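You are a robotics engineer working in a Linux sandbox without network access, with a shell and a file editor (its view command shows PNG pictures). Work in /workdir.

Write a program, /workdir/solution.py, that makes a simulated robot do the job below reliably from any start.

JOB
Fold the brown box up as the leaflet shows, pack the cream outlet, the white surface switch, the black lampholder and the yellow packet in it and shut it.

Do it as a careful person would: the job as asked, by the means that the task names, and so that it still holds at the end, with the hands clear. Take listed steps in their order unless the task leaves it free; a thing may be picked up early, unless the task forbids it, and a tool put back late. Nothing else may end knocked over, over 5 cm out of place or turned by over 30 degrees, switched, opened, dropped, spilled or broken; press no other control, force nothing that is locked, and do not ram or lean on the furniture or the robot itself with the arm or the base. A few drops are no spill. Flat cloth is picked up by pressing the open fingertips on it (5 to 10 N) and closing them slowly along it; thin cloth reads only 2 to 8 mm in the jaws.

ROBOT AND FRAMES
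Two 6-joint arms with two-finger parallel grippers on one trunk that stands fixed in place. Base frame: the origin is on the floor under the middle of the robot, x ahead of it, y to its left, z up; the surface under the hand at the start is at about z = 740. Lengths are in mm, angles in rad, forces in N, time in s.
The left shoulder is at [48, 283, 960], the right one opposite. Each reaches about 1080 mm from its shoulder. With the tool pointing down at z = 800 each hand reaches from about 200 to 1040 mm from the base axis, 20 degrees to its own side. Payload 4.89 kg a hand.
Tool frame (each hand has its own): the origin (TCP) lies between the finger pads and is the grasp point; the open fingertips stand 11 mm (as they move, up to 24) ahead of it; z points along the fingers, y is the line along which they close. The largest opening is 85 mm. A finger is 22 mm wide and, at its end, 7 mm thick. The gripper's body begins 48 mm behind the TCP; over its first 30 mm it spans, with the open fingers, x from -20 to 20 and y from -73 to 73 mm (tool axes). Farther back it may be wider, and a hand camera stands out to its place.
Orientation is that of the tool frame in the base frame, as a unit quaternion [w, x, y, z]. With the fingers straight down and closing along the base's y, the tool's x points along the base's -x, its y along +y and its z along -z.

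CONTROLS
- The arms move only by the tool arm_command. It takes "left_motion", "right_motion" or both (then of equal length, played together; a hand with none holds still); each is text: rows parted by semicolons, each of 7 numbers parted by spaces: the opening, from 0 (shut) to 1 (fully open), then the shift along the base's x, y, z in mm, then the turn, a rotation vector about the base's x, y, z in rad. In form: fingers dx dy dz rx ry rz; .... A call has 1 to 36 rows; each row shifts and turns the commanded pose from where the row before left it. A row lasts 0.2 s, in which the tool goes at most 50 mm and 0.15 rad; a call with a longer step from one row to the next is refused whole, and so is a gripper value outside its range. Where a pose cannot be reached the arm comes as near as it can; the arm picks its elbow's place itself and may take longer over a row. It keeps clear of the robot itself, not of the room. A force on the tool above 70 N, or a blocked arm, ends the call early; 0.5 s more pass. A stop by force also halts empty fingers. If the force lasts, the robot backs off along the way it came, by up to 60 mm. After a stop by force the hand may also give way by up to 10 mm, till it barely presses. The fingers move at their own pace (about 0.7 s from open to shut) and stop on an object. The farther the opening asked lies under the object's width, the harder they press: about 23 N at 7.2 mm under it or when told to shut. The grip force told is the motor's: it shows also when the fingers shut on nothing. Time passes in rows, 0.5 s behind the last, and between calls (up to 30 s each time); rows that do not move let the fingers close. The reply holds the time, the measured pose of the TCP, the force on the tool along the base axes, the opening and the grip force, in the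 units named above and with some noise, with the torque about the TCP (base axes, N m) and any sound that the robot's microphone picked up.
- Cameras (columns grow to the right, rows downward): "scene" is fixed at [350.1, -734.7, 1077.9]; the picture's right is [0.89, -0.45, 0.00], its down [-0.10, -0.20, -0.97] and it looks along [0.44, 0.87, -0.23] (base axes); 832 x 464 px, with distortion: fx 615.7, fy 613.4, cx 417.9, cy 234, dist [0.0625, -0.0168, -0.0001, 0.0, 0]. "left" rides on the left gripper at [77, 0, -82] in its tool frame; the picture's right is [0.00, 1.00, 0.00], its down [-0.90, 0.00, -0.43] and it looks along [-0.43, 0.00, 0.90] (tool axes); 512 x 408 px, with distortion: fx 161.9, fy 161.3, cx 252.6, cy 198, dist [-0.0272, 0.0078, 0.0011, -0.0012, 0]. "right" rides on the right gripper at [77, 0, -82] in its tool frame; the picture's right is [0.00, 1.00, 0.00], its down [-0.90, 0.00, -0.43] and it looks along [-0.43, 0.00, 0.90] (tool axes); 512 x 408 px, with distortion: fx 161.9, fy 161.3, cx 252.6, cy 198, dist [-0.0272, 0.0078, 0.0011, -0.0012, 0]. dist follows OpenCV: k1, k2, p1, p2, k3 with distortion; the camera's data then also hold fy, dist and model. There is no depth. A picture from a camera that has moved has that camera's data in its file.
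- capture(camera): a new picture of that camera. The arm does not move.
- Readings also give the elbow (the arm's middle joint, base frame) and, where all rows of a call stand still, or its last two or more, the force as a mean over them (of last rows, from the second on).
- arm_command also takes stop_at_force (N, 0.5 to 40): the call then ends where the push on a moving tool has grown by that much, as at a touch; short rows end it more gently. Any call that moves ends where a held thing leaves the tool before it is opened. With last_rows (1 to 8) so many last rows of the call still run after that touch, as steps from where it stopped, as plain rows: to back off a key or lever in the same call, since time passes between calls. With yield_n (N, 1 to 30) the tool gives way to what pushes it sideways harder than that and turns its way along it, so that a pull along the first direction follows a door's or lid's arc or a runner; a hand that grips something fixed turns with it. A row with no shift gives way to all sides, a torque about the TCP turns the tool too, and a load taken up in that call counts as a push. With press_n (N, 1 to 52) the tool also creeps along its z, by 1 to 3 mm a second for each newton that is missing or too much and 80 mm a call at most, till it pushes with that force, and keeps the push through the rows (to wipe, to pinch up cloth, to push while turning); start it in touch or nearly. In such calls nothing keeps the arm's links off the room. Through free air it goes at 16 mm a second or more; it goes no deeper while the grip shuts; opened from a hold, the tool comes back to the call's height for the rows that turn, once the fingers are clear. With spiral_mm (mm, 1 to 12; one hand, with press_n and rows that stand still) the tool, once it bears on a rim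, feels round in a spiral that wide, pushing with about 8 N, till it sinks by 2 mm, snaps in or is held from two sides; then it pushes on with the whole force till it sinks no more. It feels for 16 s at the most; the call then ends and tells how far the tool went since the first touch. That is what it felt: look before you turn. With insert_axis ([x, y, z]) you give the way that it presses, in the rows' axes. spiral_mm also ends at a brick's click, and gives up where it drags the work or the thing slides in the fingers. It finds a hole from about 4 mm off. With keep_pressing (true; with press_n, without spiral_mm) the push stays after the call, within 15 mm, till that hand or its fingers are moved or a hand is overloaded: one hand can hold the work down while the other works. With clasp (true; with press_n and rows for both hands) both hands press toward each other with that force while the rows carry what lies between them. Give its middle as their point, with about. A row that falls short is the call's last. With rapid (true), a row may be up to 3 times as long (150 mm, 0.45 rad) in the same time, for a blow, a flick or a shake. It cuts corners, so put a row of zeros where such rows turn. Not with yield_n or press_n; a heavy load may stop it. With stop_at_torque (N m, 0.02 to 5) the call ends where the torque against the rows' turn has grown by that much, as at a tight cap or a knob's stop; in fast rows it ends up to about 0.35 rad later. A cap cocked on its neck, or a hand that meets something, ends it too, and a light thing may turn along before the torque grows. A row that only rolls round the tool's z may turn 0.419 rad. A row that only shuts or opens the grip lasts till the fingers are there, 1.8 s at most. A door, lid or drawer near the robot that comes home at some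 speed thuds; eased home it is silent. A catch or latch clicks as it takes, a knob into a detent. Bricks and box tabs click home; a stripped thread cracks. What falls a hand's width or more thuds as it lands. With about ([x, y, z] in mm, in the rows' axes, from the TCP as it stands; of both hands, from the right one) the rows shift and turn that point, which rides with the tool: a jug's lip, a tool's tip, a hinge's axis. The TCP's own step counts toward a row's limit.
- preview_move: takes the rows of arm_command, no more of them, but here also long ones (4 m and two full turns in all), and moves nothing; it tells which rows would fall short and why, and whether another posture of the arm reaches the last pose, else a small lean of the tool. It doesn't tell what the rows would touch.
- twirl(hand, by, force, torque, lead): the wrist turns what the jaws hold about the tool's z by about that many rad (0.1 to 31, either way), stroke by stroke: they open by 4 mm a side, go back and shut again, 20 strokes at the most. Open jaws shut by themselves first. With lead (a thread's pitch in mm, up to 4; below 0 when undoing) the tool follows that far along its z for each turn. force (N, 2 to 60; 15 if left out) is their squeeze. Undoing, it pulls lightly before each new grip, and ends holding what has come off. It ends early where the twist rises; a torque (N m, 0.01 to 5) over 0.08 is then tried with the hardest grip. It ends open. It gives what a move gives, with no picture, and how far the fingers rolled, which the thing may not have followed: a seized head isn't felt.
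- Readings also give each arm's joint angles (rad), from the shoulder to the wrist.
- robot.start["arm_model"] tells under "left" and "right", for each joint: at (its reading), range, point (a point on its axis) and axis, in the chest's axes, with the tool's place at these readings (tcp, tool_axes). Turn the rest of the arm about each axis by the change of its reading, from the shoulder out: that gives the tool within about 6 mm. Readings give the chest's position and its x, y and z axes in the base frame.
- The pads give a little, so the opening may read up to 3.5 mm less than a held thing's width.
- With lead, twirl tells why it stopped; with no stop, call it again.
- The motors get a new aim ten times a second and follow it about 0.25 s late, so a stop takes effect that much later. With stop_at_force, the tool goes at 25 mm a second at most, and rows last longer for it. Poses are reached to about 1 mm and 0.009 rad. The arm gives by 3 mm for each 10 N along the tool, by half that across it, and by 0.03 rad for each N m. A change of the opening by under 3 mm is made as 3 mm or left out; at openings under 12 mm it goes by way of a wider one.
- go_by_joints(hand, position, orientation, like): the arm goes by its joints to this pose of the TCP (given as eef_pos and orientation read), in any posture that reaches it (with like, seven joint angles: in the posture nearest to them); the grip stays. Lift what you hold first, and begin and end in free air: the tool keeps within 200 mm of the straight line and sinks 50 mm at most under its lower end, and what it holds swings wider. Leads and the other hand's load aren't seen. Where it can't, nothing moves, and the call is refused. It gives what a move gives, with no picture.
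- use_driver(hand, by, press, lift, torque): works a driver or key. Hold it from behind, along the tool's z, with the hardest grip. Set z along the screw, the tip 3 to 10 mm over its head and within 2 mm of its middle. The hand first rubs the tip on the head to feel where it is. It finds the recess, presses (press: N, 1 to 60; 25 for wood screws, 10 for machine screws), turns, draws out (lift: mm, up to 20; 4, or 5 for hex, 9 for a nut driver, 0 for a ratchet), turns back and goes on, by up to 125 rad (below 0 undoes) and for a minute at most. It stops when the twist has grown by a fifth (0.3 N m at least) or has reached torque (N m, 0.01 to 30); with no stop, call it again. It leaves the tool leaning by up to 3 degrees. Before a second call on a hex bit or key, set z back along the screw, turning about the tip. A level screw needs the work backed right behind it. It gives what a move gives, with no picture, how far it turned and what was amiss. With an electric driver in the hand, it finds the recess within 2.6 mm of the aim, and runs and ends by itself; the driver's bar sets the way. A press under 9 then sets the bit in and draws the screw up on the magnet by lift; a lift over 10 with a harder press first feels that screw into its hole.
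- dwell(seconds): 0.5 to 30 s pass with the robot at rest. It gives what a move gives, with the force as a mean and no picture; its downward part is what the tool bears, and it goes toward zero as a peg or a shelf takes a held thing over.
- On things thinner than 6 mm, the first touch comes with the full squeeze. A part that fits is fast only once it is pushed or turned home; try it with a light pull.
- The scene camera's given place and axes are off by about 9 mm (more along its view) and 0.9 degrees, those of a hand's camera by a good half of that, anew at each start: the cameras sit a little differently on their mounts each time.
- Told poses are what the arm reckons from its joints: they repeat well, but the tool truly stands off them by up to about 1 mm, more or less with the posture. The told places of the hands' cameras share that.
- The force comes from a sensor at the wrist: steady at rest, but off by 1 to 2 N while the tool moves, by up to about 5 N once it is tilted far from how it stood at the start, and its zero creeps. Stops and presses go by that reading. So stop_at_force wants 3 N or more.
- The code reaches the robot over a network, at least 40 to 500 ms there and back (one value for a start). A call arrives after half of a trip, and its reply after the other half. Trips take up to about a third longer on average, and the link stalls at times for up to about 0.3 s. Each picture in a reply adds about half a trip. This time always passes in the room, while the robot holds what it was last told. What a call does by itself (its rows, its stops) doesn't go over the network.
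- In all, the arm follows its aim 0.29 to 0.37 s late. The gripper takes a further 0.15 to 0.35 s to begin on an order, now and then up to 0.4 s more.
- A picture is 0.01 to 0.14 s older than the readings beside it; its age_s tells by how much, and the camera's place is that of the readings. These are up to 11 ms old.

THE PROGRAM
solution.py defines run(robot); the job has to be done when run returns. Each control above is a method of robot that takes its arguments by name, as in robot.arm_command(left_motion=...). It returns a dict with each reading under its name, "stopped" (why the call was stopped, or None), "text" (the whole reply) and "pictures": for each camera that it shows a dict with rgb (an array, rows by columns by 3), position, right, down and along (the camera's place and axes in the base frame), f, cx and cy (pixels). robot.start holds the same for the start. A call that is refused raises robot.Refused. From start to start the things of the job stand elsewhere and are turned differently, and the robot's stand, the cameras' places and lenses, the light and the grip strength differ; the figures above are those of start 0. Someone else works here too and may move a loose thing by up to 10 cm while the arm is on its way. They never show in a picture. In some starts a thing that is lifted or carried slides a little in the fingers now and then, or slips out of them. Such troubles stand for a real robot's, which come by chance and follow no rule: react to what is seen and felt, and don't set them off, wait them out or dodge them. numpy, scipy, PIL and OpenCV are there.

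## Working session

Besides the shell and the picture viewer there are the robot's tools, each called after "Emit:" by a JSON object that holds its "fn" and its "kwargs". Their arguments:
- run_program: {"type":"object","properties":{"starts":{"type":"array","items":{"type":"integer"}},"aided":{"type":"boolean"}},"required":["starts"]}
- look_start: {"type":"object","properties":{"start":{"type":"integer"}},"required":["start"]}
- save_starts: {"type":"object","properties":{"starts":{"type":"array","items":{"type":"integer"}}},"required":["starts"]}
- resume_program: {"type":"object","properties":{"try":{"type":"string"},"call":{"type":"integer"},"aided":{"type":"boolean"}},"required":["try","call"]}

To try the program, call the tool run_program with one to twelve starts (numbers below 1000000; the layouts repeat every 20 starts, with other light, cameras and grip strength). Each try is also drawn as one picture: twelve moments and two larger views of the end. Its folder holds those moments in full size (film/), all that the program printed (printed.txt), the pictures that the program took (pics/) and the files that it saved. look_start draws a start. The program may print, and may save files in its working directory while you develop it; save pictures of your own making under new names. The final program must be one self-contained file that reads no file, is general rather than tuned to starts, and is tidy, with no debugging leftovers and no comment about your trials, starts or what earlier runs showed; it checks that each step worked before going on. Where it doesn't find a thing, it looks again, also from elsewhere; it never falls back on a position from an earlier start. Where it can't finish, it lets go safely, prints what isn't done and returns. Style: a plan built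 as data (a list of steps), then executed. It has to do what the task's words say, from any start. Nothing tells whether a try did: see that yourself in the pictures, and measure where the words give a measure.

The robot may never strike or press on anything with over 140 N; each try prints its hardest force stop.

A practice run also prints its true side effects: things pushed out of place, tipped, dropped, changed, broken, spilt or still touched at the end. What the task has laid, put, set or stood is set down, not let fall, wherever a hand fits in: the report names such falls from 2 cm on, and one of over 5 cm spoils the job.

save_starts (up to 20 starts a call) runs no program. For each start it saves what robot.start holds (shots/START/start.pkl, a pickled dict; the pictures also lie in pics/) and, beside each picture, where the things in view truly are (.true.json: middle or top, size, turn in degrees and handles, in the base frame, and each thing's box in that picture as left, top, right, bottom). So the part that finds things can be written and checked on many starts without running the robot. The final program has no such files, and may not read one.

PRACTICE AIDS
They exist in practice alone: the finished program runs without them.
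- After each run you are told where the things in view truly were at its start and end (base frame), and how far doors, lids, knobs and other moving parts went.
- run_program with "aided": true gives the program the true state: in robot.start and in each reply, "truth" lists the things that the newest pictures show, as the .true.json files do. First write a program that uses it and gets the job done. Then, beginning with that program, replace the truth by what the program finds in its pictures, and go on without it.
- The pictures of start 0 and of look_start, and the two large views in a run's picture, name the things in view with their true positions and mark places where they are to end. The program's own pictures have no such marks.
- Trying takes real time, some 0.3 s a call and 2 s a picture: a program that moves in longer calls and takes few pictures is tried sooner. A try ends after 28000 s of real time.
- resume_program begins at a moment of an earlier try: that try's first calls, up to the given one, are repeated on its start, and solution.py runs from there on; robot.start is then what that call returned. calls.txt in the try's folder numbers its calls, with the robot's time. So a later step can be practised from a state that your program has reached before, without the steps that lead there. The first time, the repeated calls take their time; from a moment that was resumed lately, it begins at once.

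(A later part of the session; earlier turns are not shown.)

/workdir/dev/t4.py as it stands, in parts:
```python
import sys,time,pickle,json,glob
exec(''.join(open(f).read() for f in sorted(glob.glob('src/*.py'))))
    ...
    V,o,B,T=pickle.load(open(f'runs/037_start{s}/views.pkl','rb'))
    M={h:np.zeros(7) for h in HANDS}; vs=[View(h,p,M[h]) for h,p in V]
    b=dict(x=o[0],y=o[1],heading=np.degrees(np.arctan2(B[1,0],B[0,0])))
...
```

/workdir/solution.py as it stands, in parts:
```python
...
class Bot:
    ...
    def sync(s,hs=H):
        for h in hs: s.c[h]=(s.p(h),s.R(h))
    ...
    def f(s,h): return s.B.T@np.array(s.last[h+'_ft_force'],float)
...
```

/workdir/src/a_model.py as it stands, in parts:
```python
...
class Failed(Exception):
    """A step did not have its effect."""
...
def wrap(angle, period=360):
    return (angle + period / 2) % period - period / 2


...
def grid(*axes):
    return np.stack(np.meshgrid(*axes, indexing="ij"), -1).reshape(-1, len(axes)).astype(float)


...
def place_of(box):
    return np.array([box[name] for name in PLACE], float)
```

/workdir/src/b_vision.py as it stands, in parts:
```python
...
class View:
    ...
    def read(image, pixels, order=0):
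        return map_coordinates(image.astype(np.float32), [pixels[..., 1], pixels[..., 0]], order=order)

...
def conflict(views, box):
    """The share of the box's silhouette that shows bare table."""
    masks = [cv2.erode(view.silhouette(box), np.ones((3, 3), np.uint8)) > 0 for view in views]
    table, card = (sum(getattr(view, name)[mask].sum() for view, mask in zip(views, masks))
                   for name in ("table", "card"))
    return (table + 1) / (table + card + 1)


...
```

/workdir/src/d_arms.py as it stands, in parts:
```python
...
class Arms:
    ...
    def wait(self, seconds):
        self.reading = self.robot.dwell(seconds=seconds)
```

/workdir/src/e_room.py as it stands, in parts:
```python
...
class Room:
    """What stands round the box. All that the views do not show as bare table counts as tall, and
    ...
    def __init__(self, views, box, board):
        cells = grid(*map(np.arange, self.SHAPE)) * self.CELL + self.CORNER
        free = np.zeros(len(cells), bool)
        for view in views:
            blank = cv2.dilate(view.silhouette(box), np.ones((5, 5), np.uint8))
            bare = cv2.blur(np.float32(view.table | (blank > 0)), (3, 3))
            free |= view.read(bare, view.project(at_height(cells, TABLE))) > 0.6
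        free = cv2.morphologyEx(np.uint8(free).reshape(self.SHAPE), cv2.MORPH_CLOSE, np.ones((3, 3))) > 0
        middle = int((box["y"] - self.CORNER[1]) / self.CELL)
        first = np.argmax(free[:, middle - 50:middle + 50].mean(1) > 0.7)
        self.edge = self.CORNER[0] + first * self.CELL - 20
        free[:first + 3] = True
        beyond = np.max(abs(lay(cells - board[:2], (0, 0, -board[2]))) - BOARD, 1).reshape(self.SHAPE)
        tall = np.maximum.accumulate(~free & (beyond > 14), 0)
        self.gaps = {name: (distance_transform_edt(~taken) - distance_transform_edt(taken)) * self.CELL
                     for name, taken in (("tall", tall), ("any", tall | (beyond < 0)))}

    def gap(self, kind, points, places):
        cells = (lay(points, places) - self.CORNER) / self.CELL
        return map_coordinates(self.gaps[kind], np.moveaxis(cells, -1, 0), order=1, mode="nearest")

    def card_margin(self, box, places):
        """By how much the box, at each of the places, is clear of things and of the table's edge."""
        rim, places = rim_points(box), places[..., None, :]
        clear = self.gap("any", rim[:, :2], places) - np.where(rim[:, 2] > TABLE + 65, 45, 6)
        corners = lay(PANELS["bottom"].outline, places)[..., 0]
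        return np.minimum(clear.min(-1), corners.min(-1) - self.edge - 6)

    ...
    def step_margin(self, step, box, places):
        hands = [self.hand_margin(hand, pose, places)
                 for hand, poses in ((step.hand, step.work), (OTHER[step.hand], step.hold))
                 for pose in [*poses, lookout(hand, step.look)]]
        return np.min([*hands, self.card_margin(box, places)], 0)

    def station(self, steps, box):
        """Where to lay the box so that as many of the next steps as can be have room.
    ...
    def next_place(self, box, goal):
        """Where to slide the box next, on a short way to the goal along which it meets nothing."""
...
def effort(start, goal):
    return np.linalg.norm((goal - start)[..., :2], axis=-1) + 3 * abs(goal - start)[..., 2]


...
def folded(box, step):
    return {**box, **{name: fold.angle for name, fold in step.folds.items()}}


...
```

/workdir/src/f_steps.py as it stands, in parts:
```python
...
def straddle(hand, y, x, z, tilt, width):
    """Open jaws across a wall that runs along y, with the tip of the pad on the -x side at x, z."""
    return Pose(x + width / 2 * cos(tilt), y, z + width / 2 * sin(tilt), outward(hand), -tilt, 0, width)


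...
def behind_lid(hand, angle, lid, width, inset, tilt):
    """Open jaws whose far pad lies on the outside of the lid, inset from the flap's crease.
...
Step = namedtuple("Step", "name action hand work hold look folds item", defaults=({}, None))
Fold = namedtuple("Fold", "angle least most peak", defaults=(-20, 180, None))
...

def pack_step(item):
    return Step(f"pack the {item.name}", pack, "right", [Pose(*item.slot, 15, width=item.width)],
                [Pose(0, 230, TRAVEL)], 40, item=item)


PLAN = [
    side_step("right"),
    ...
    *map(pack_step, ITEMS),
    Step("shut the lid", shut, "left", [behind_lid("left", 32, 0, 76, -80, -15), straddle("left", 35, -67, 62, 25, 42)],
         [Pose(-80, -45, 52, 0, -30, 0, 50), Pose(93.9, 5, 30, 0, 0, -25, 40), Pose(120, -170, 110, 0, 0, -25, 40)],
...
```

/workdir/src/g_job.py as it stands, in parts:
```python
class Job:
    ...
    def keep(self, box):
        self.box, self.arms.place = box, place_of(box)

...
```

View /workdir/my/maps.png

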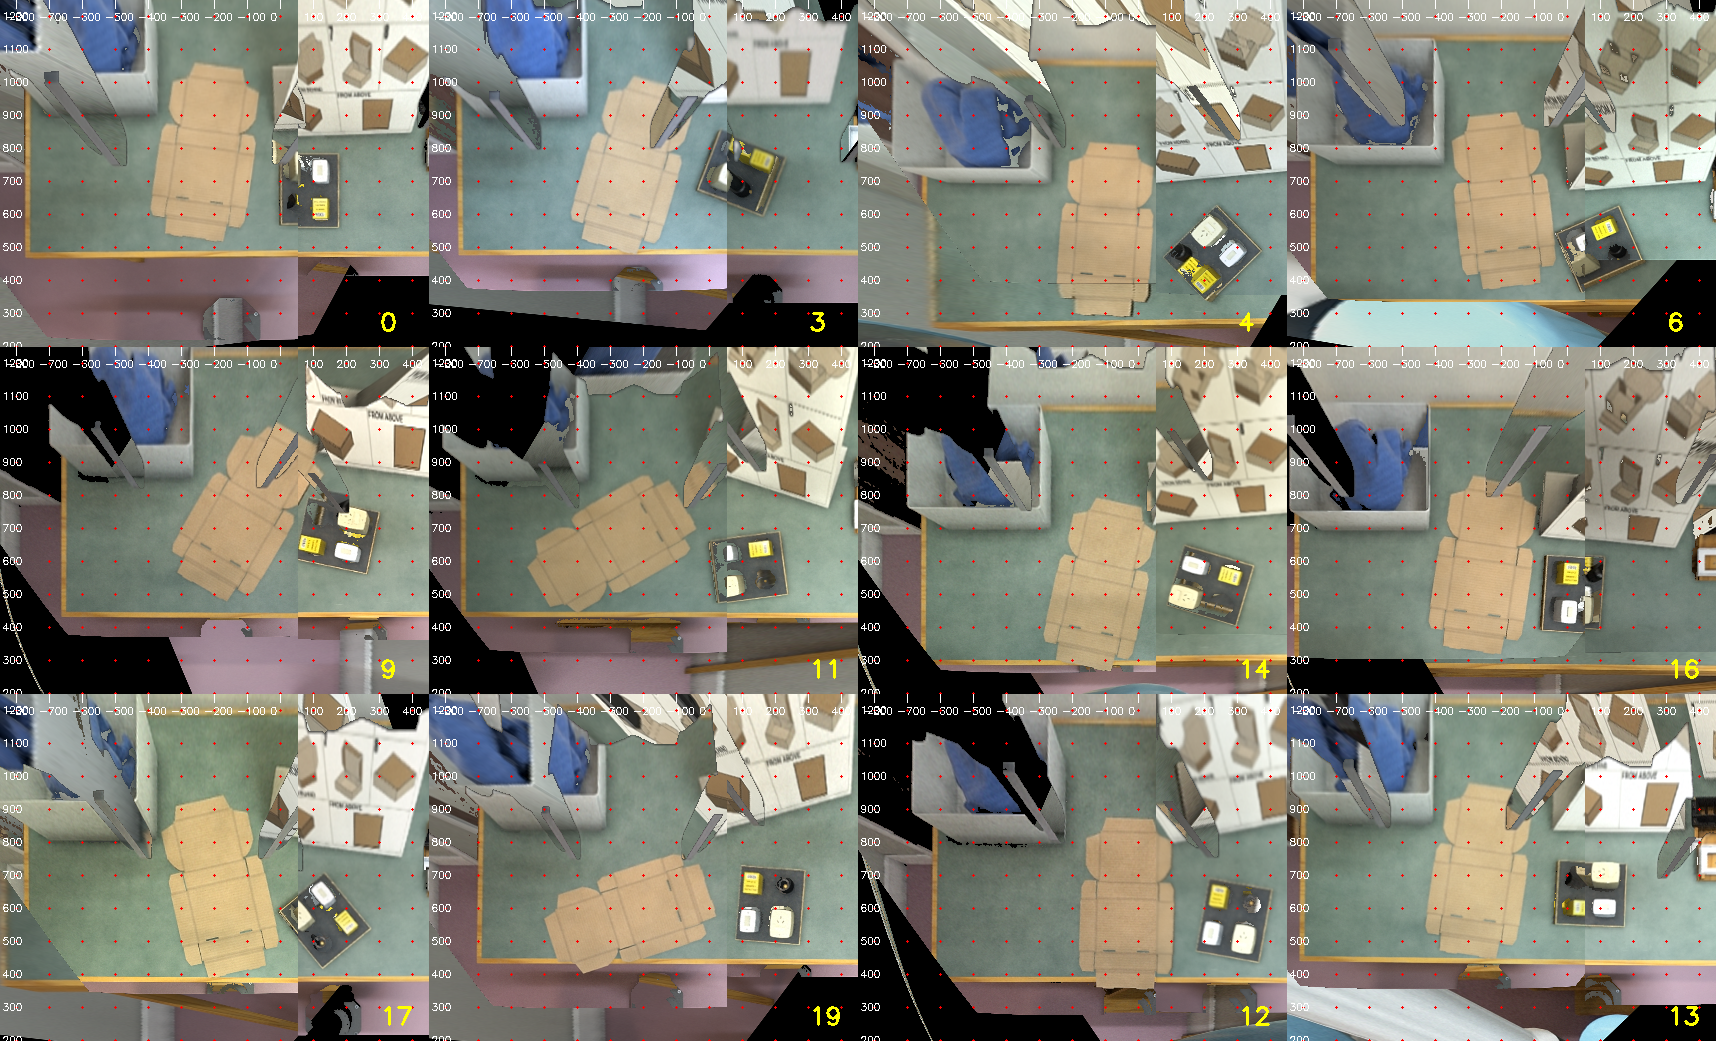

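```bash
cd /workdir; cp my/maps.png my/layouts.png; cat > dev/truth.py <<'E'
import json
def start_truth(s):
    T={}
    for c in ('left','right','scene'):
        T.update({t['name']:t for t in json.load(open(f'/workdir/shots/{s%20}/pics/000_{c}.true.json'))['things']})
    return T
E
sed -i "s/    M={h:np.zeros(7) for h in HANDS}; vs/    T=start_truth(s); M={h:np.zeros(7) for h in HANDS}; vs/; s/^import sys,time,pickle,json,glob/import sys,time,pickle,json,glob; sys.path.insert(0,'dev'); from truth import */" dev/t4.py; python dev/t4.py
```

```text
Traceback (most recent call last):
  File "/workdir/dev/t4.py", line 11, in <module>
    print(s,n,'board %.2f'%sc,bd,T['small black board']['centre'],T['small black board']['yaw'],'edge',r.edge,T['white face plate']['centre'][0]-320,'%.1f %.1f'%(t1-t,t2-t1))
                                                                                                              ~^^^^^^^^^^^^^^^^^^^^
KeyError: 'white face plate'
```

View /workdir/my/maps.png

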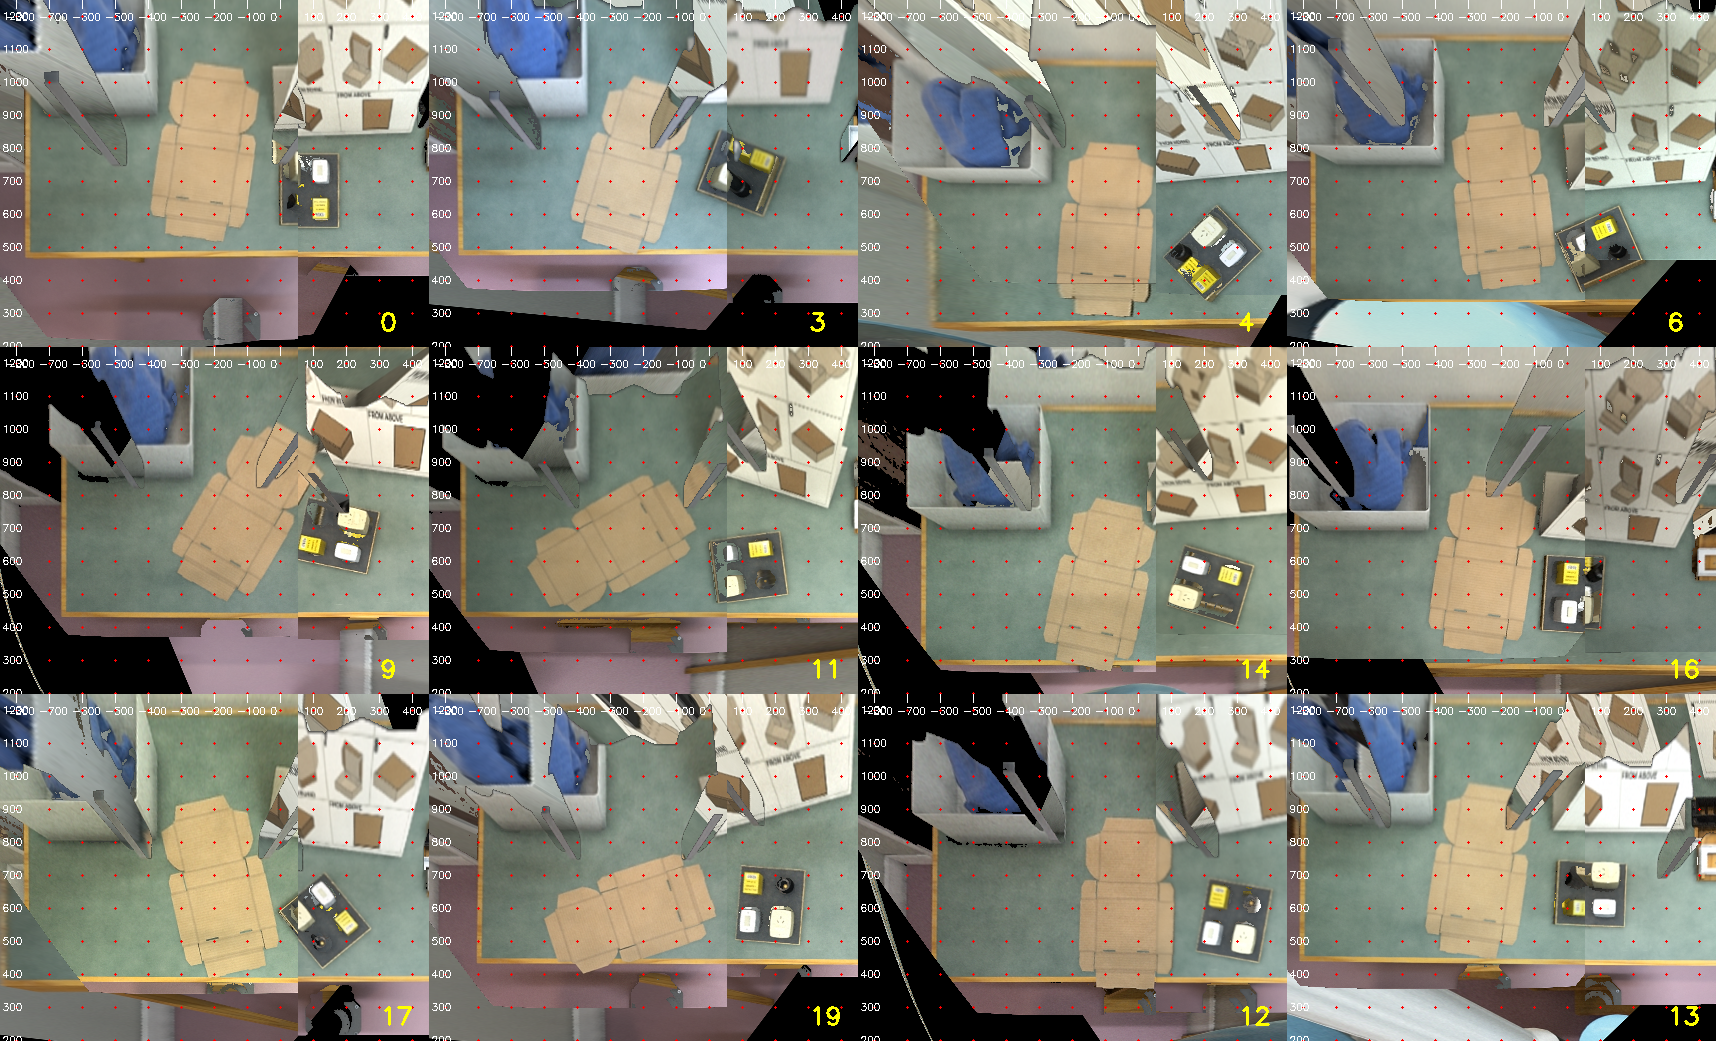

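```bash
cd /workdir; sed -i "s/T=start_truth(s);/T={**start_truth(s),**T};/; s/T\['white face plate'\]\['centre'\]\[0\]-320/T.get('white face plate',{'centre':[320]})['centre'][0]-320/" dev/t4.py; python dev/t4.py
```

```text
2 2935 board 1.65 [ 616.  -173.    62.4] [616.0, -171.0, 745.0] -118.0 edge 428 0 0.5 0.1
    cream outlet [681.0, -154.0] -28.0 [(array([ 680.1, -155.9,  -27.6]), 10.0), None]
    white surface switch [638.0, -236.0] -28.0 [(array([ 637.6, -237.2,  152.7]), 10.0), None]
    black lampholder [588.0, -106.0] -28.0 [None, None]
    yellow packet [545.0, -187.0] -28.0 [None, (array([ 546.3, -188.9,  -29.9]), 10.0)]
9 3233 board 1.56 [ 680.  -176.   -12.4] [678.0, -177.0, 745.0] 168.0 edge 432 0 0.5 0.1
    cream outlet [712.0, -235.0] 258.0 [(array([ 712.7, -236. ,   77.7]), 10.0), None]
    white surface switch [622.0, -216.0] 258.0 [(array([ 621.5, -216.3,   80.9]), 10.0), None]
    black lampholder [734.0, -133.0] 258.0 [None, (array([ 731. , -133. ,   61.3]), 10.0)]
    yellow packet [644.0, -113.0] 258.0 [(array([ 643.2, -113.7,   77.5]), 10.0), (array([ 645.5, -114.2,   77.6]), 10.0)]
11 3053 board 1.64 [ 586. -119.    8.] [584.0, -119.0, 745.0] 8.0 edge 432 420.0 0.5 0.1
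    cream outlet [532.0, -76.0] 98.0 [None, None]
    white surface switch [624.0, -64.0] 98.0 [(array([624.1, -62.8,  95.6]), 10.0), None]
    black lampholder [546.0, -180.0] 98.0 [None, (array([ 544.3, -175.5,  121.2]), 10.0)]
    yellow packet [637.0, -168.0] 98.0 [(array([ 637.4, -167. ,   99.4]), 10.0), (array([ 639.6, -167.6,   93.3]), 10.0)]
16 3110 board 1.36 [509.  -10.   85.2] [506.0, -11.0, 745.0] 86.0 edge 280 270.0 0.4 0.1
    cream outlet [453.0, -52.0] 176.0 [None, (array([454. , -51.3,  -3.3]), 10.0)]
    white surface switch [459.0, 39.0] 176.0 [None, None]
    black lampholder [557.0, -60.0] 176.0 [None, (array([ 556.4,  -59.7, -101.9]), 10.0)]
    yellow packet [564.0, 32.0] 176.0 [(array([563.5,  33. ,  -3.5]), 10.0), (array([565. ,  33.9,  -4. ]), 10.0)]
17 3246 board 1.66 [ 567.  -126.   -50.8] [565.0, -126.0, 745.0] -51.0 edge 380 0 0.5 0.1
    cream outlet [575.0, -60.0] 39.0 [None, None]
    white surface switch [634.0, -131.0] 39.0 [(array([ 633.4, -131.2,   39.7]), 10.0), None]
    black lampholder [494.0, -126.0] 39.0 [None, None]
    yellow packet [553.0, -197.0] 39.0 [None, (array([ 553.3, -198.9,   40.7]), 10.0)]
```

View /workdir/my/maps.png

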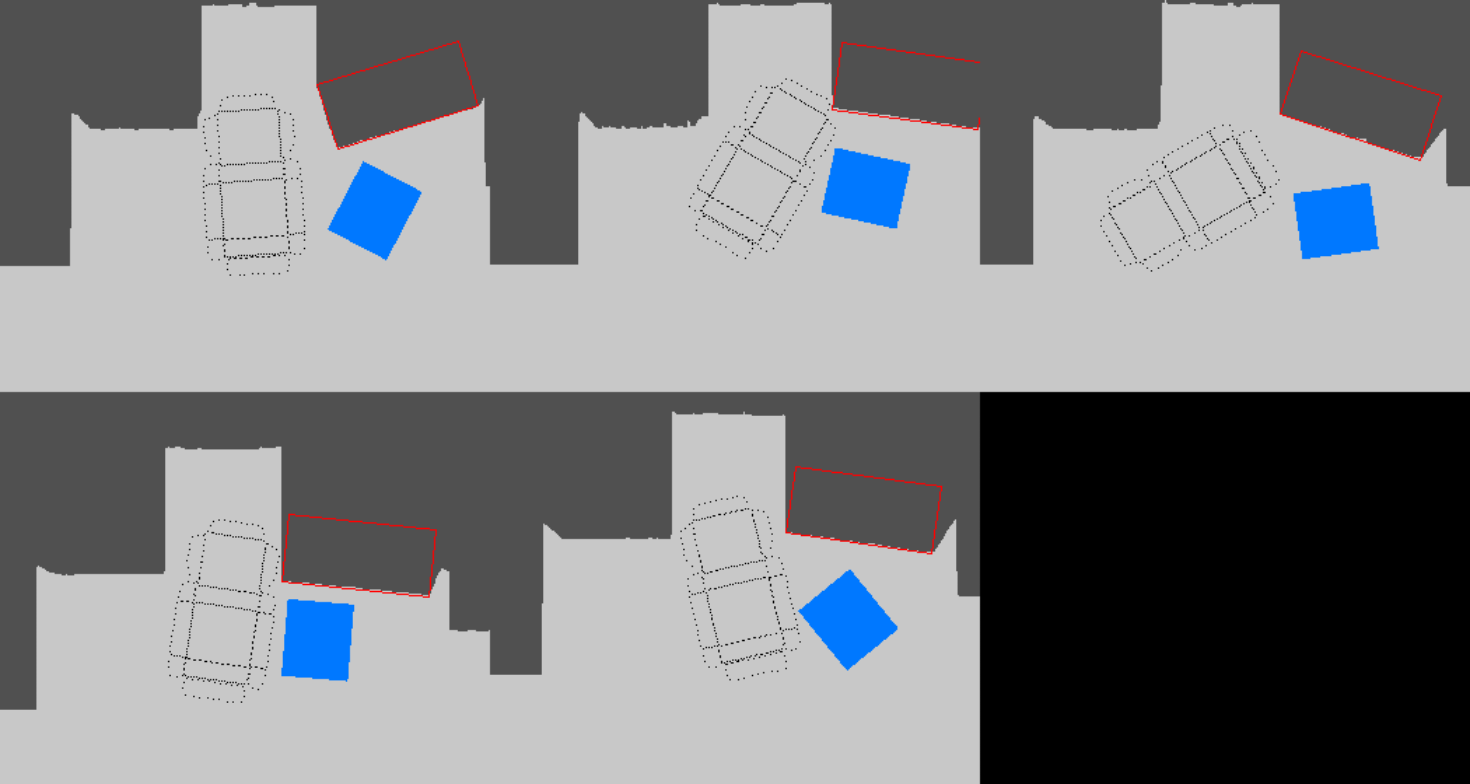

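```bash
cd /workdir; sed -i 's/first \* self.CELL - 20/first * self.CELL - 25/' src/e_room.py
cat > dev/t5.py <<'E'
import sys,time,pickle,json,glob,os; sys.path.insert(0,'dev'); from truth import *
exec(''.join(open(f).read() for f in sorted(glob.glob('src/*.py'))))
np.set_printoptions(precision=0,suppress=True,linewidth=200)
def synth(s):
    T=start_truth(s); r=Room.__new__(Room); cells=grid(*map(np.arange,r.SHAPE))*r.CELL+r.CORNER
    fp=T.get('white face plate'); 
    xe,yl=(fp['centre'][0]-320,fp['centre'][1]+1255) if fp else XY[s]
    def rect(t,sz): return np.max(abs(lay(cells-t['centre'][:2],(0,0,-t['yaw'])))-sz,1)
    tall=(rect(T['card box leaflet'],np.array([210,96.5]))<2)|((cells[:,0]>xe+420)&(cells[:,1]>yl-385))|(cells[:,0]>xe+770)|((cells[:,1]>yl-20)&(cells[:,0]>xe+30))
    tall=np.maximum.accumulate(tall.reshape(r.SHAPE),0); bd=rect(T['small black board'],BOARD).reshape(r.SHAPE)<0
    r.gaps={n:(distance_transform_edt(~t)-distance_transform_edt(t))*4 for n,t in (('tall',tall),('any',tall|bd))}; r.edge=xe+5
    t=T['brown box']; return r,dict(x=t['centre'][0],y=t['centre'][1],heading=wrap(t['yaw']+90)),(xe,yl)
XY={1:(270,610),2:(420,710),3:(470,810),4:(270,660),5:(370,760),6:(320,760),7:(270,760),8:(420,660),9:(420,660),10:(470,760),12:(370,610),13:(420,810),14:(270,660),15:(470,660),17:(370,760),18:(370,710),19:(420,710)}
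if __name__=='__main__':
  for s in map(int,sys.argv[1:]) if sys.argv[1:] else range(20):
    r,box,xy=synth(s); out=f'{s} {xy} {place_of(box)}:'; t=time.time()
    for i,step in enumerate(PLAN):
        m=r.step_margin(step,box,place_of(box))
        if m<=0:
            g,served=r.station(PLAN[i:],box); legs=0; worst=99
            while effort(place_of(box),g)>1 and legs<12:
                p=r.next_place(box,g); worst=min(worst,r.card_margin(box,np.linspace(place_of(box),p,8)[1:]).min()); box.update(zip(PLACE,p)); legs+=1
            out+=f' |{i}:{g} n{len(served)} legs{legs}({worst:.0f})'; m=r.step_margin(step,box,place_of(box))
        out+=f' {m:.0f}'; box=folded(box,step)
    print(out,'%.0fs'%(time.time()-t))
E
python dev/t5.py
```

```text
Traceback (most recent call last):
  File "/workdir/dev/t5.py", line 18, in <module>
    m=r.step_margin(step,box,place_of(box))
  File "<string>", line 595, in step_margin
  File "<string>", line 581, in hand_margin
  File "<string>", line 567, in gap
RuntimeError: input and output rank must be > 0
```

```bash
cd /workdir; python - <<'E'
s=open('src/e_room.py').read()
s=s.replace('''        return map_coordinates(self.gaps[kind], np.moveaxis(cells, -1, 0), order=1, mode="nearest")''','''        return map_coordinates(self.gaps[kind], cells.reshape(-1, 2).T, order=1, mode="nearest").reshape(cells.shape[:-1])''')
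open('src/e_room.py','w').write(s)
E
python dev/t5.py
```

```text
0 (470.0, 760.0) [719. 238.  -8.]: 32 27 |2:[573. 222.   0.] n12 legs1(11) 11 11 11 11 11 11 11 11 11 11 11 11 8 5sTraceback (most recent call last):
  File "/workdir/dev/t5.py", line 16, in <module>
    r,box,xy=synth(s); out=f'{s} {xy} {place_of(box)}:'; t=time.time()
             ~~~~~^^^
  File "/workdir/dev/t5.py", line 9, in synth
    tall=(rect(T['card box leaflet'],np.array([210,96.5]))<2)|((cells[:,0]>xe+420)&(cells[:,1]>yl-385))|(cells[:,0]>xe+770)|((cells[:,1]>yl-20)&(cells[:,0]>xe+30))
               ~^^^^^^^^^^^^^^^^^^^^
KeyError: 'card box leaflet'
```

```bash
cd /workdir; python - <<'E'
import sys; sys.path.insert(0,'dev'); from truth import *
for s in range(20):
    T=start_truth(s); print(s,[(T[k]['centre'][:2],T[k].get('yaw')) if k in T else None for k in ('card box leaflet','white face plate','small black board')])
E
python -c "
import json;print(json.load(open('/workdir/shots/1/pics/000_scene.json')))" | cut -c1-300
```

```text
0 [([946.0, -180.0], -88.0), ([790.0, -495.0], -90.0), ([680.0, -80.0], -90.0)]
1 [None, ([590.0, -645.0], -90.0), None]
2 [None, None, ([616.0, -171.0], -118.0)]
3 [None, None, ([722.0, -90.0], -21.0)]
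4 [None, ([590.0, -595.0], -90.0), None]
5 [([869.0, -185.0], -88.0), None, ([625.0, -82.0], 99.0)]
6 [([789.0, -197.0], -85.0), ([640.0, -495.0], -90.0), ([503.0, -97.0], 24.0)]
7 [([824.0, -172.0], -100.0), ([640.0, -495.0], -90.0), ([499.0, -137.0], -159.0)]
8 [None, None, ([640.0, -223.0], -49.0)]
9 [None, None, ([678.0, -177.0], 168.0)]
10 [None, None, ([715.0, -72.0], -80.0)]
11 [([919.0, -188.0], -108.0), ([740.0, -495.0], -90.0), None]
12 [None, None, ([567.0, -289.0], 80.0)]
13 [None, None, ([644.0, -62.0], 178.0)]
14 [([822.0, -241.0], -86.0), ([590.0, -595.0], -90.0), ([521.0, -218.0], -17.0)]
15 [None, None, ([680.0, -180.0], -90.0)]
16 [([753.0, -126.0], -96.0), ([590.0, -445.0], -90.0), ([506.0, -11.0], 86.0)]
17 [None, None, None]
18 [([894.0, -207.0], -97.0), None, ([608.0, -153.0], -87.0)]
19 [None, ([740.0, -545.0], -90.0), ([608.0, -190.0], 86.0)]
{'position': [61.2, -830.8, 1057.5], 'right': [0.7966, -0.6046, 0.0], 'down': [-0.1132, -0.1492, -0.9823], 'along': [0.5939, 0.7825, -0.1873], 'f': 615.7, 'cx': 417.9, 'cy': 234.0, 'fy': 613.4, 'dist': [0.0625, -0.0168, -0.0001, 0.0, 0], 'model': 'radial', 'age_s': 0.077}
```

```bash
cd /workdir; python - <<'E'
s=open('dev/t5.py').read()
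s=s.replace("    def rect(t,sz)","""    T.setdefault('card box leaflet',dict(centre=[xe+483,yl-930],yaw=-96))
    N=['cream outlet','white surface switch','black lampholder','yellow packet']
    T.setdefault('small black board',dict(centre=np.mean([T[n]['centre'] for n in N],0),yaw=T[N[0]]['yaw']))
    def rect(t,sz)""")
open('dev/t5.py','w').write(s)
E
python dev/t5.py
```

```text
0 (470.0, 760.0) [719. 238.  -8.]: 32 27 |2:[573. 222.   0.] n12 legs1(11) 11 11 11 11 11 11 11 11 11 11 11 11 8 5s
1 (270.0, 610.0) [487.  47.  -2.]: |0:[477.  87.  -5.] n4 legs1(8) 26 26 26 26 |4:[533.  87.  -5.] n2 legs1(24) 24 24 |6:[397.  55.  -5.] n8 legs2(15) 11 13 10 10 27 27 27 27 |14:[453.  79.  -5.] n1 legs1(25) 27 14s
2 (420, 710) [623. 174.   4.]: 3 3 3 3 |4:[539. 158.  -5.] n11 legs1(11) 19 19 19 17 17 17 19 19 19 19 19 4s
3 (470, 810) [683. 255. -16.]: |0:[573. 223.   0.] n15 legs1(-30) 10 10 10 10 10 10 10 10 10 10 10 10 10 10 10 6s
4 (270.0, 660.0) [496. 105.  -3.]: 10 10 10 10 |4:[533. 113.   0.] n2 legs1(13) 29 29 |6:[389. 121.   5.] n3 legs2(16) 17 18 18 |9:[429.  57.  10.] n6 legs1(21) 18 19 19 19 19 17 10s
5 (370, 760) [547. 238.  -2.]: 13 13 13 13 11 13 |6:[489. 214.   5.] n3 legs1(15) 19 19 19 |9:[537. 206.  -5.] n6 legs1(28) 29 29 29 29 29 29 6s
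6 (320.0, 760.0) [572. 191.   7.]: 2 10 10 |3:[463. 175.  10.] n5 legs1(23) 19 21 35 19 15 |8:[495. 287. -30.] n6 legs2(28) 27 28 48 48 48 48 |14:[559. 247. -20.] n1 legs1(31) 27 8s
7 (320.0, 760.0) [503. 207.   9.]: |0:[487. 199.   0.] n6 legs1(6) 23 23 23 23 20 23 |6:[439. 127.  10.] n9 legs1(12) 12 12 12 10 12 12 12 12 12 9s
8 (420, 660) [671. 130. -10.]: 7 7 |2:[531. 106.   0.] n13 legs2(9) 18 17 18 18 16 18 18 18 18 18 18 18 18 5s
9 (420, 660) [683. 150. -30.]: |0:[539. 118.   0.] n15 legs2(-32) 24 26 26 9 26 26 11 9 26 15 26 26 26 26 11 6s
10 (470, 760) [678. 210.   2.]: 14 24 24 4 |4:[573. 210.   0.] n11 legs1(10) 10 10 10 10 10 10 10 10 10 10 10 4s
11 (420.0, 760.0) [685. 244. 120.]: |0:[539. 188.   0.] n15 legs4(5) 26 26 26 22 26 26 26 22 26 26 26 26 26 26 26 6s
12 (370, 610) [548.  36.  -1.]: |0:[481.  60.   0.] n15 legs1(2) 18 18 18 18 18 18 17 17 18 18 18 18 18 18 18 6s
13 (420, 810) [641. 284.  -7.]: 21 21 19 21 |4:[531. 236.   0.] n11 legs2(18) 18 18 14 18 18 12 18 18 18 18 18 4s
14 (270.0, 660.0) [462. 131. -12.]: 7 7 7 7 |4:[525. 139.  -5.] n2 legs2(5) 19 19 |6:[397.  75.   5.] n3 legs3(19) 21 20 25 |9:[429.  59.  10.] n6 legs1(14) 14 24 24 24 24 17 11s
15 (470, 660) [674. 127. -27.]: |0:[573. 119.   0.] n15 legs2(-25) 10 10 10 10 10 10 10 10 10 10 10 10 10 10 10 6s
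16 (270.0, 810.0) [526. 266.  -8.]: 6 7 |2:[485. 282.  -5.] n2 legs1(11) 26 26 |4:[525. 242.   5.] n2 legs1(30) 27 31 |6:[389. 266.   5.] n3 legs1(19) 18 19 19 |9:[549. 266.  -5.] n5 legs2(21) 21 22 22 21 22 |14:[493. 250.   0.] n1 legs1(23) 14 15s
17 (370, 760) [594. 176.  13.]: 12 14 14 |3:[489. 224.   5.] n6 legs2(14) 19 19 15 15 15 15 |9:[513. 176.   5.] n6 legs1(20) 20 25 25 25 25 25 7s
18 (370, 710) [560. 146.  -5.]: 0 0 0 0 |4:[497. 122.   5.] n11 legs1(7) 27 27 27 23 27 27 27 27 27 27 27 4s
19 (420.0, 710.0) [603. 178. 108.]: |0:[531. 162.   0.] n15 legs4(11) 18 18 18 18 18 18 16 18 18 18 18 18 18 18 18 6s
```

```bash
cd /workdir; python - <<'E'
s=open('src/f_steps.py').read()
i=s.index('def pack_step'); j=s.index('PLAN = [')
s=s[:i]+'''SHUT = Step("shut the lid", shut, "left",
            [behind_lid("left", 32, 0, 76, -80, -15), straddle("left", 35, -67, 62, 25, 42)],
            [Pose(-80, -45, 52, 0, -30, 0, 50), Pose(93.9, 5, 30, 0, 0, -25, 40), Pose(120, -170, 110, 0, 0, -25, 40)],
            60, {"back wall": Fold(88, 78), "lid": Fold(92, 84), "flap": Fold(88)})


def pack_step(item):
    """A box with things in it is not slid again, so packing needs the room for shutting too."""
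    return Step(f"pack the {item.name}", pack, "right", [Pose(*item.slot, 15, width=item.width), *SHUT.hold],
                [Pose(0, 230, TRAVEL), *SHUT.work], 40, item=item)


'''+s[j:]
i=s.index('    Step("shut the lid", shut, "left", [behind')
s=s[:i]+'    SHUT,\n]\n'
open('src/f_steps.py','w').write(s)
E
cat > dev/hook.py <<'E'


# ======================= development only =======================
import pickle, time
np.set_printoptions(precision=1, suppress=True, linewidth=200)
SH={'front wall':'F','wall top':'T','inner wall':'I','left side':'Ls','right side':'Rs','left front ear':'Lf','right front ear':'Rf','left back ear':'Lb','right back ear':'Rb','back wall':'B','lid':'lid','left wing':'Lw','right wing':'Rw','flap':'fl','bottom':'tip'}
TN={k:'brown box '+k.replace(' wing',' lid wing').replace('flap','lid flap') for k in SH}
class Spy:
    def __init__(s,r): s.r=r; s.start=r.start; s.Refused=r.Refused; s.n=DEV.get('call',0); s.T={}; s.fresh={}; s.log=open('trace.txt','w'); s.job=None; s.note(r.start); s.t=0
    def note(s,r):
        s.fresh={t['name']:t for t in r.get('truth',[])}; s.T.update(s.fresh)
    def angles(s): return {k:s.fresh[n]['now'] for k,n in TN.items() if 'now' in s.fresh.get(n,{})}
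    def place(s):
        T=s.fresh
        if 'brown box' not in T: return None
        t=T['brown box']; a=t['yaw']+90; A=[a]; C=[]
        for n,k in (('front wall',1),('back wall',-1)):
            if 'brown box '+n in T: x=T['brown box '+n]['axis']; A.append(a+wrap(np.degrees(np.arctan2(-k*x[0],k*x[1]))-a))
        a=np.mean([x for x in A if abs(x-a)<2])
        if 'brown box back wall' in T and t['tilt']>1: return np.array([*(np.array(T['brown box back wall']['pivot'][:2])-lay((81.5,0),(0,0,a))),wrap(a)])
        C=[t['centre'][:2]]+[np.array(T['brown box '+n]['pivot'][:2])-lay(p,(0,0,a)) for n,p in {'front wall':(-81.7,0),'back wall':(81.5,0),'left side':(0,91.4),'right side':(0,-91.4)}.items() if 'brown box '+n in T]
        return np.array([*np.mean(C,0),wrap(a)])
    def say(s,*a): print(*a); print(*a,file=s.log,flush=True)
    def __getattr__(s,name):
        def call(**kw):
            r=getattr(s.r,name)(**kw); s.n+=1; s.note(r)
            if name!='capture':
                s.t=r['time_s']; A=s.job.arms; old=A.reading; A.reading=r; o=f"{s.n} {s.t:.0f}s "+' '.join(k for k in kw if 'motion' not in k)
                for h in HANDS:
                    if h+'_motion' in kw or name=='dwell':
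                        p=A.at(h); f=np.array(r[h+'_ft_force'],float); f[:2]=lay(f[:2],(0,0,-A.place[2]))
                        o+=f" {h[0]}({p.x:.0f},{p.y:.0f},{p.z:.1f} r{p.roll:.0f} l{p.lean_x:.0f},{p.lean_y:.0f} w{r[h+'_grip_width']:.0f}) f{np.round(f).astype(int).tolist()}".replace(', ',',')
                A.reading=old
                o+=' '+' '.join(f'{SH[k]}{v:.0f}' for k,v in s.angles().items() if abs(v)>1.5 and abs(v-getattr(s,'la',{}).get(k,0))>1.5); s.la={**getattr(s,'la',{}),**{k:v for k,v in s.angles().items() if abs(v-getattr(s,'la',{}).get(k,0))>1.5}}
                print(o,'STOP' if r['stopped'] else '',file=s.log,flush=True)
                for l in r['text'].split('\n'):
                    if not l.startswith(('stops so','time_s','left_','right_','chest','left joints','right joints','stopped')): s.say(f'  {s.n}>',l[:190])
            return r
        return call
LOOKS=[]
_locate=Job.locate
def locate(self,views,box,hinges=()):
    S=self.robot; rec=dict(n=S.n,views=[(v.hand,v.picture,v.mount.copy()) for v in views],box=dict(box),hinges=list(hinges),place=S.place(),angles=S.angles()); LOOKS.append(rec)
    pickle.dump(rec,open(f'look{S.n:04d}.pkl','wb')); t=time.time()
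    b=_locate(self,views,box,hinges); p=S.place(); A=S.angles()
    o=f"  {S.n} at {place_of(b)} moved {place_of(b)-place_of(box)}"+(f" err {place_of(b)-p}" if p is not None else '')+' '+' '.join(f"{SH[k]}{b[k]:.0f}"+(f"/{A[k]:.0f}" if k in A else '') for k in b if k in SH and (k in hinges or abs(b[k]-A.get(k,b[k]))>5))+f' c{conflict(views,b):.3f} {time.time()-t:.0f}s'
    print(o,file=S.log,flush=True)
    if hinges or (p is not None and effort(p,place_of(b))>3) or effort(place_of(b),place_of(box))>6: print(o)
    return b
Job.locate=locate
_perform=Job.perform
def perform(self,steps):
    S=self.robot; i=len(PLAN)-len(steps); self.arms.wait(0.5)
    pickle.dump({k:(v.__dict__ if k=='room' else v) for k,v in self.__dict__.items() if k not in('robot','arms')}|{'aim':{h:tuple(p) for h,p in self.arms.aim.items()}},open(f'state{i}.pkl','wb'))
    if i>=DEV.get('until',99): raise Failed('dev end')
    S.say(f"[{i}] call {S.n} {S.t:.0f}s margin {self.room.step_margin(steps[0],self.box,self.arms.place):.0f}")
    _perform(self,steps)
Job.perform=perform
_survey=Job.survey
def survey(self):
    self.robot.job=self
    if 'state' in DEV:
        d=pickle.load(open(DEV['state'],'rb')); room=Room.__new__(Room); room.__dict__.update(d.pop('room')); aim=d.pop('aim')
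        self.__dict__.update(d,room=room); self.arms.aim={h:Pose(*p) for h,p in aim.items()}; self.keep(self.box); self.arms.sync(*HANDS)
        if self.robot.start.get('truth') is not None: self.robot.capture(camera='scene')
    else:
        _survey(self); p=self.robot.place(); print('survey',self.arms.place,'err',None if p is None else self.arms.place-p,'edge',self.room.edge,'board',self.board)
Job.survey=survey
_run=run
def run(robot):
    global PLAN
    FULL=PLAN
    class Part(list):
        def __iter__(s): return iter(FULL[DEV.get('first',0):])
    PLAN=Part(FULL); _run(Spy(robot))
E
cat > dev/build.sh <<'E'
#!/bin/bash
# build.sh            -> final program
# build.sh dev [until] -> with hooks;  build.sh res TRY STEP [until] -> resume (prints the call number)
cd /workdir
cat src/*.py > solution.py
if [ "$1" = dev ]; then echo "DEV=dict(until=${2:-99})" >> solution.py; cat dev/hook.py >> solution.py; fi
if [ "$1" = res ]; then d=$(ls -d runs/$2*); c=$(grep "^\[$3\] call" $d/printed.txt | awk '{print $3}'); echo "resume $d call $c"
  echo "DEV=dict(first=$3,until=${4:-99},call=$c,state='/workdir/$d/state$3.pkl')" >> solution.py; cat dev/hook.py >> solution.py; fi
python -c "exec(open('solution.py').read())"
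E
chmod +x dev/build.sh; sed -i 's/S.say(f"\[{i}\] call/S.say(f"[{i}] call/' dev/hook.py
python - <<'E'
s=open('/workdir/dev/hook.py').read()
a='''    if i>=DEV.get('until',99): raise Failed('dev end')\n'''
s=s.replace(a,'').replace("    _perform(self,steps)\n",a+"    _perform(self,steps)\n")
open('/workdir/dev/hook.py','w').write(s)
E
dev/build.sh dev 6
```

```text
(no output)
```

Emit:
{"fn": "run_program", "kwargs": {"starts": [0], "aided": true}}

```text
start 0: the program crashed; ended at 1 s after 1 calls; force stops 0; side effects: none; picture: runs/038_start0/film.png
truly, at the start (base frame, mm): brown box middle [719.0, 238.0, 741.0], turned -98.0 degrees; cream outlet middle [730.0, -35.0, 765.0], turned -90.0 degrees; brown box inside top [721.0, 238.0, 743.0], turned -98.0 degrees; white surface switch middle [730.0, -127.0, 763.0], turned -90.0 degrees; black lampholder middle [625.0, -35.0, 766.0], turned -90.0 degrees; yellow packet middle [625.0, -127.0, 761.0], turned -90.0 degrees; small black board middle [680.0, -80.0, 745.0], turned -90.0 degrees; brown box inner wall middle [559.0, 262.0, 741.0], turned to -0.0 degrees (shut 90.0, open 0.0); card box leaflet middle [946.0, -180.0, 873.0], turned -88.0 degrees; brown box wall top middle [586.0, 258.0, 741.0], turned to -0.0 degrees (shut 90.0, open 0.0); brown box front wall middle [614.0, 254.0, 741.0], turned to -0.0 degrees (shut 90.0, open 0.0); brown box right front ear middle [596.0, 139.0, 741.0], turned to -0.0 degrees (shut 90.0, open 0.0); brown box left front ear middle [630.0, 368.0, 741.0], turned to -0.0 degrees (shut 90.0, open 0.0); white face plate middle [790.0, -495.0, 757.0], turned -90.0 degrees; brown box right side middle [702.0, 123.0, 741.0], turned to 0.0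 degrees (shut 90.0, open 0.0); brown box left side middle [736.0, 353.0, 741.0], turned to 0.0 degrees (shut 90.0, open 0.0)
truly, at the end (base frame, mm): brown box middle [719.0, 238.0, 741.0], turned -98.0 degrees; cream outlet middle [730.0, -35.0, 765.0], turned -90.0 degrees; brown box inside top [721.0, 238.0, 743.0], turned -98.0 degrees; white surface switch middle [730.0, -127.0, 763.0], turned -90.0 degrees; black lampholder middle [625.0, -35.0, 766.0], turned -90.0 degrees; yellow packet middle [625.0, -127.0, 761.0], turned -90.0 degrees; brown box inner wall middle [559.0, 262.0, 741.0], turned to -0.0 degrees (shut 90.0, open 0.0); brown box wall top middle [586.0, 258.0, 741.0], turned to -0.0 degrees (shut 90.0, open 0.0); brown box front wall middle [614.0, 254.0, 741.0], turned to -0.0 degrees (shut 90.0, open 0.0); brown box right front ear middle [596.0, 139.0, 741.0], turned to -0.0 degrees (shut 90.0, open 0.0); card box leaflet middle [946.0, -180.0, 873.0], turned -88.0 degrees; small black board middle [680.0, -80.0, 745.0], turned -90.0 degrees; brown box left front ear middle [630.0, 368.0, 741.0], turned to -0.0 degrees (shut 90.0, open 0.0); brown box right side middle [702.0, 123.0, 741.0], turned to 0.0 degrees (shut 90.0, open 0.0); brown box left side middle [736.0, 353.0, 741.0], turned to 0.0 degrees (shut 90.0, open 0.0); white face plate middle [790.0, -495.0, 757.0], turned -90.0 degrees
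truly, parts that move: brown box inner wall turns from 90 (shut) to 0 (open) degrees: -0 at the start, -0 to -0 on the way, -0 at the end; brown box wall top turns from 90 (shut) to 0 (open) degrees: -0 at the start, -0 to -0 on the way, -0 at the end; brown box front wall turns from 90 (shut) to 0 (open) degrees: -0 at the start, -0 to -0 on the way, -0 at the end; brown box right front ear turns from 90 (shut) to 0 (open) degrees: -0 at the start, -0 to -0 on the way, -0 at the end; brown box left front ear turns from 90 (shut) to 0 (open) degrees: -0 at the start, -0 to -0 on the way, -0 at the end; brown box right side turns from 90 (shut) to 0 (open) degrees: 0 at the start, 0 to 0 on the way, 0 at the end; brown box left side turns from 90 (shut) to 0 (open) degrees: 0 at the start, 0 to 0 on the way, 0 at the end
Traceback (most recent call last):
  File "solution.py", line 1169, in run
    PLAN=Part(FULL); _run(Spy(robot))
                     ~~~~^^^^^^^^^^^^
  File "solution.py", line 1087, in run
    job.survey()
    ~~~~~~~~~~^^
  File "solution.py", line 1161, in survey
    _survey(self); p=self.robot.place(); print('survey',self.arms.place,'err',None if p is None else self.arms.place-p,'edge',self.room.edge,'board',self.board)
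    ~~~~~~~^^^^^^
  File "solution.py", line 969, in survey
    arms.travel(**{hand: arms.at(hand, z=HIGH) for hand in HANDS})
    ~~~~~~~~~~~^^^^^^^^^^^^^^^^^^^^^^^^^^^^^^^^^^^^^^^^^^^^^^^^^^^
  File "solution.py", line 505, in travel
    self.move({hand: [goal] for hand, goal in goals.items()}, step, still=1)
    ~~~~~~~~~^^^^^^^^^^^^^^^^^^^^^^^^^^^^^^^^^^^^^^^^^^^^^^^^^^^^^^^^^^^^^^^
  File "solution.py", line 491, in move
    self.reading = self.robot.arm_command(**motion, **options)
                   ~~~~~~~~~~~~~~~~~~~~~~^^^^^^^^^^^^^^^^^^^^^
  File "solution.py", line 1128, in call
    o+=' '+' '.join(f'{SH[k]}{v:.0f}' for k,v in s.angles().items() if abs(v)>1.5 and abs(v-getattr(s,'la',{}).get(k,0))>1.5); s.la={**getattr(s,'la',{}),**{k:v for k,v in s.angles().items() if abs(v-getattr(s,'la',{}).get(k,0))>1.5}}
                                                                                                                                    ^^^^^^^^^^^^^^^^^^^^^^^^^^^^^^^^^^^^^^^^^^^^^^^^^^^^^^^^^^^^^^^^^^^^^^^^^^^^^^^^^^^^^^^^^^^^^^^^^^^^^^
TypeError: 'function' object is not a mapping
```

```bash
cd /workdir; sed -i "s/s.job=None; s.note/s.job=None; s.la={}; s.note/; s/getattr(s,'la',{})/s.la/g" dev/hook.py; dev/build.sh dev 6; wc -l src/*.py
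```

```text
  147 src/a_model.py
  189 src/b_vision.py
   61 src/c_items.py
  140 src/d_arms.py
  104 src/e_room.py
  307 src/f_steps.py
  145 src/g_job.py
 1093 total
```

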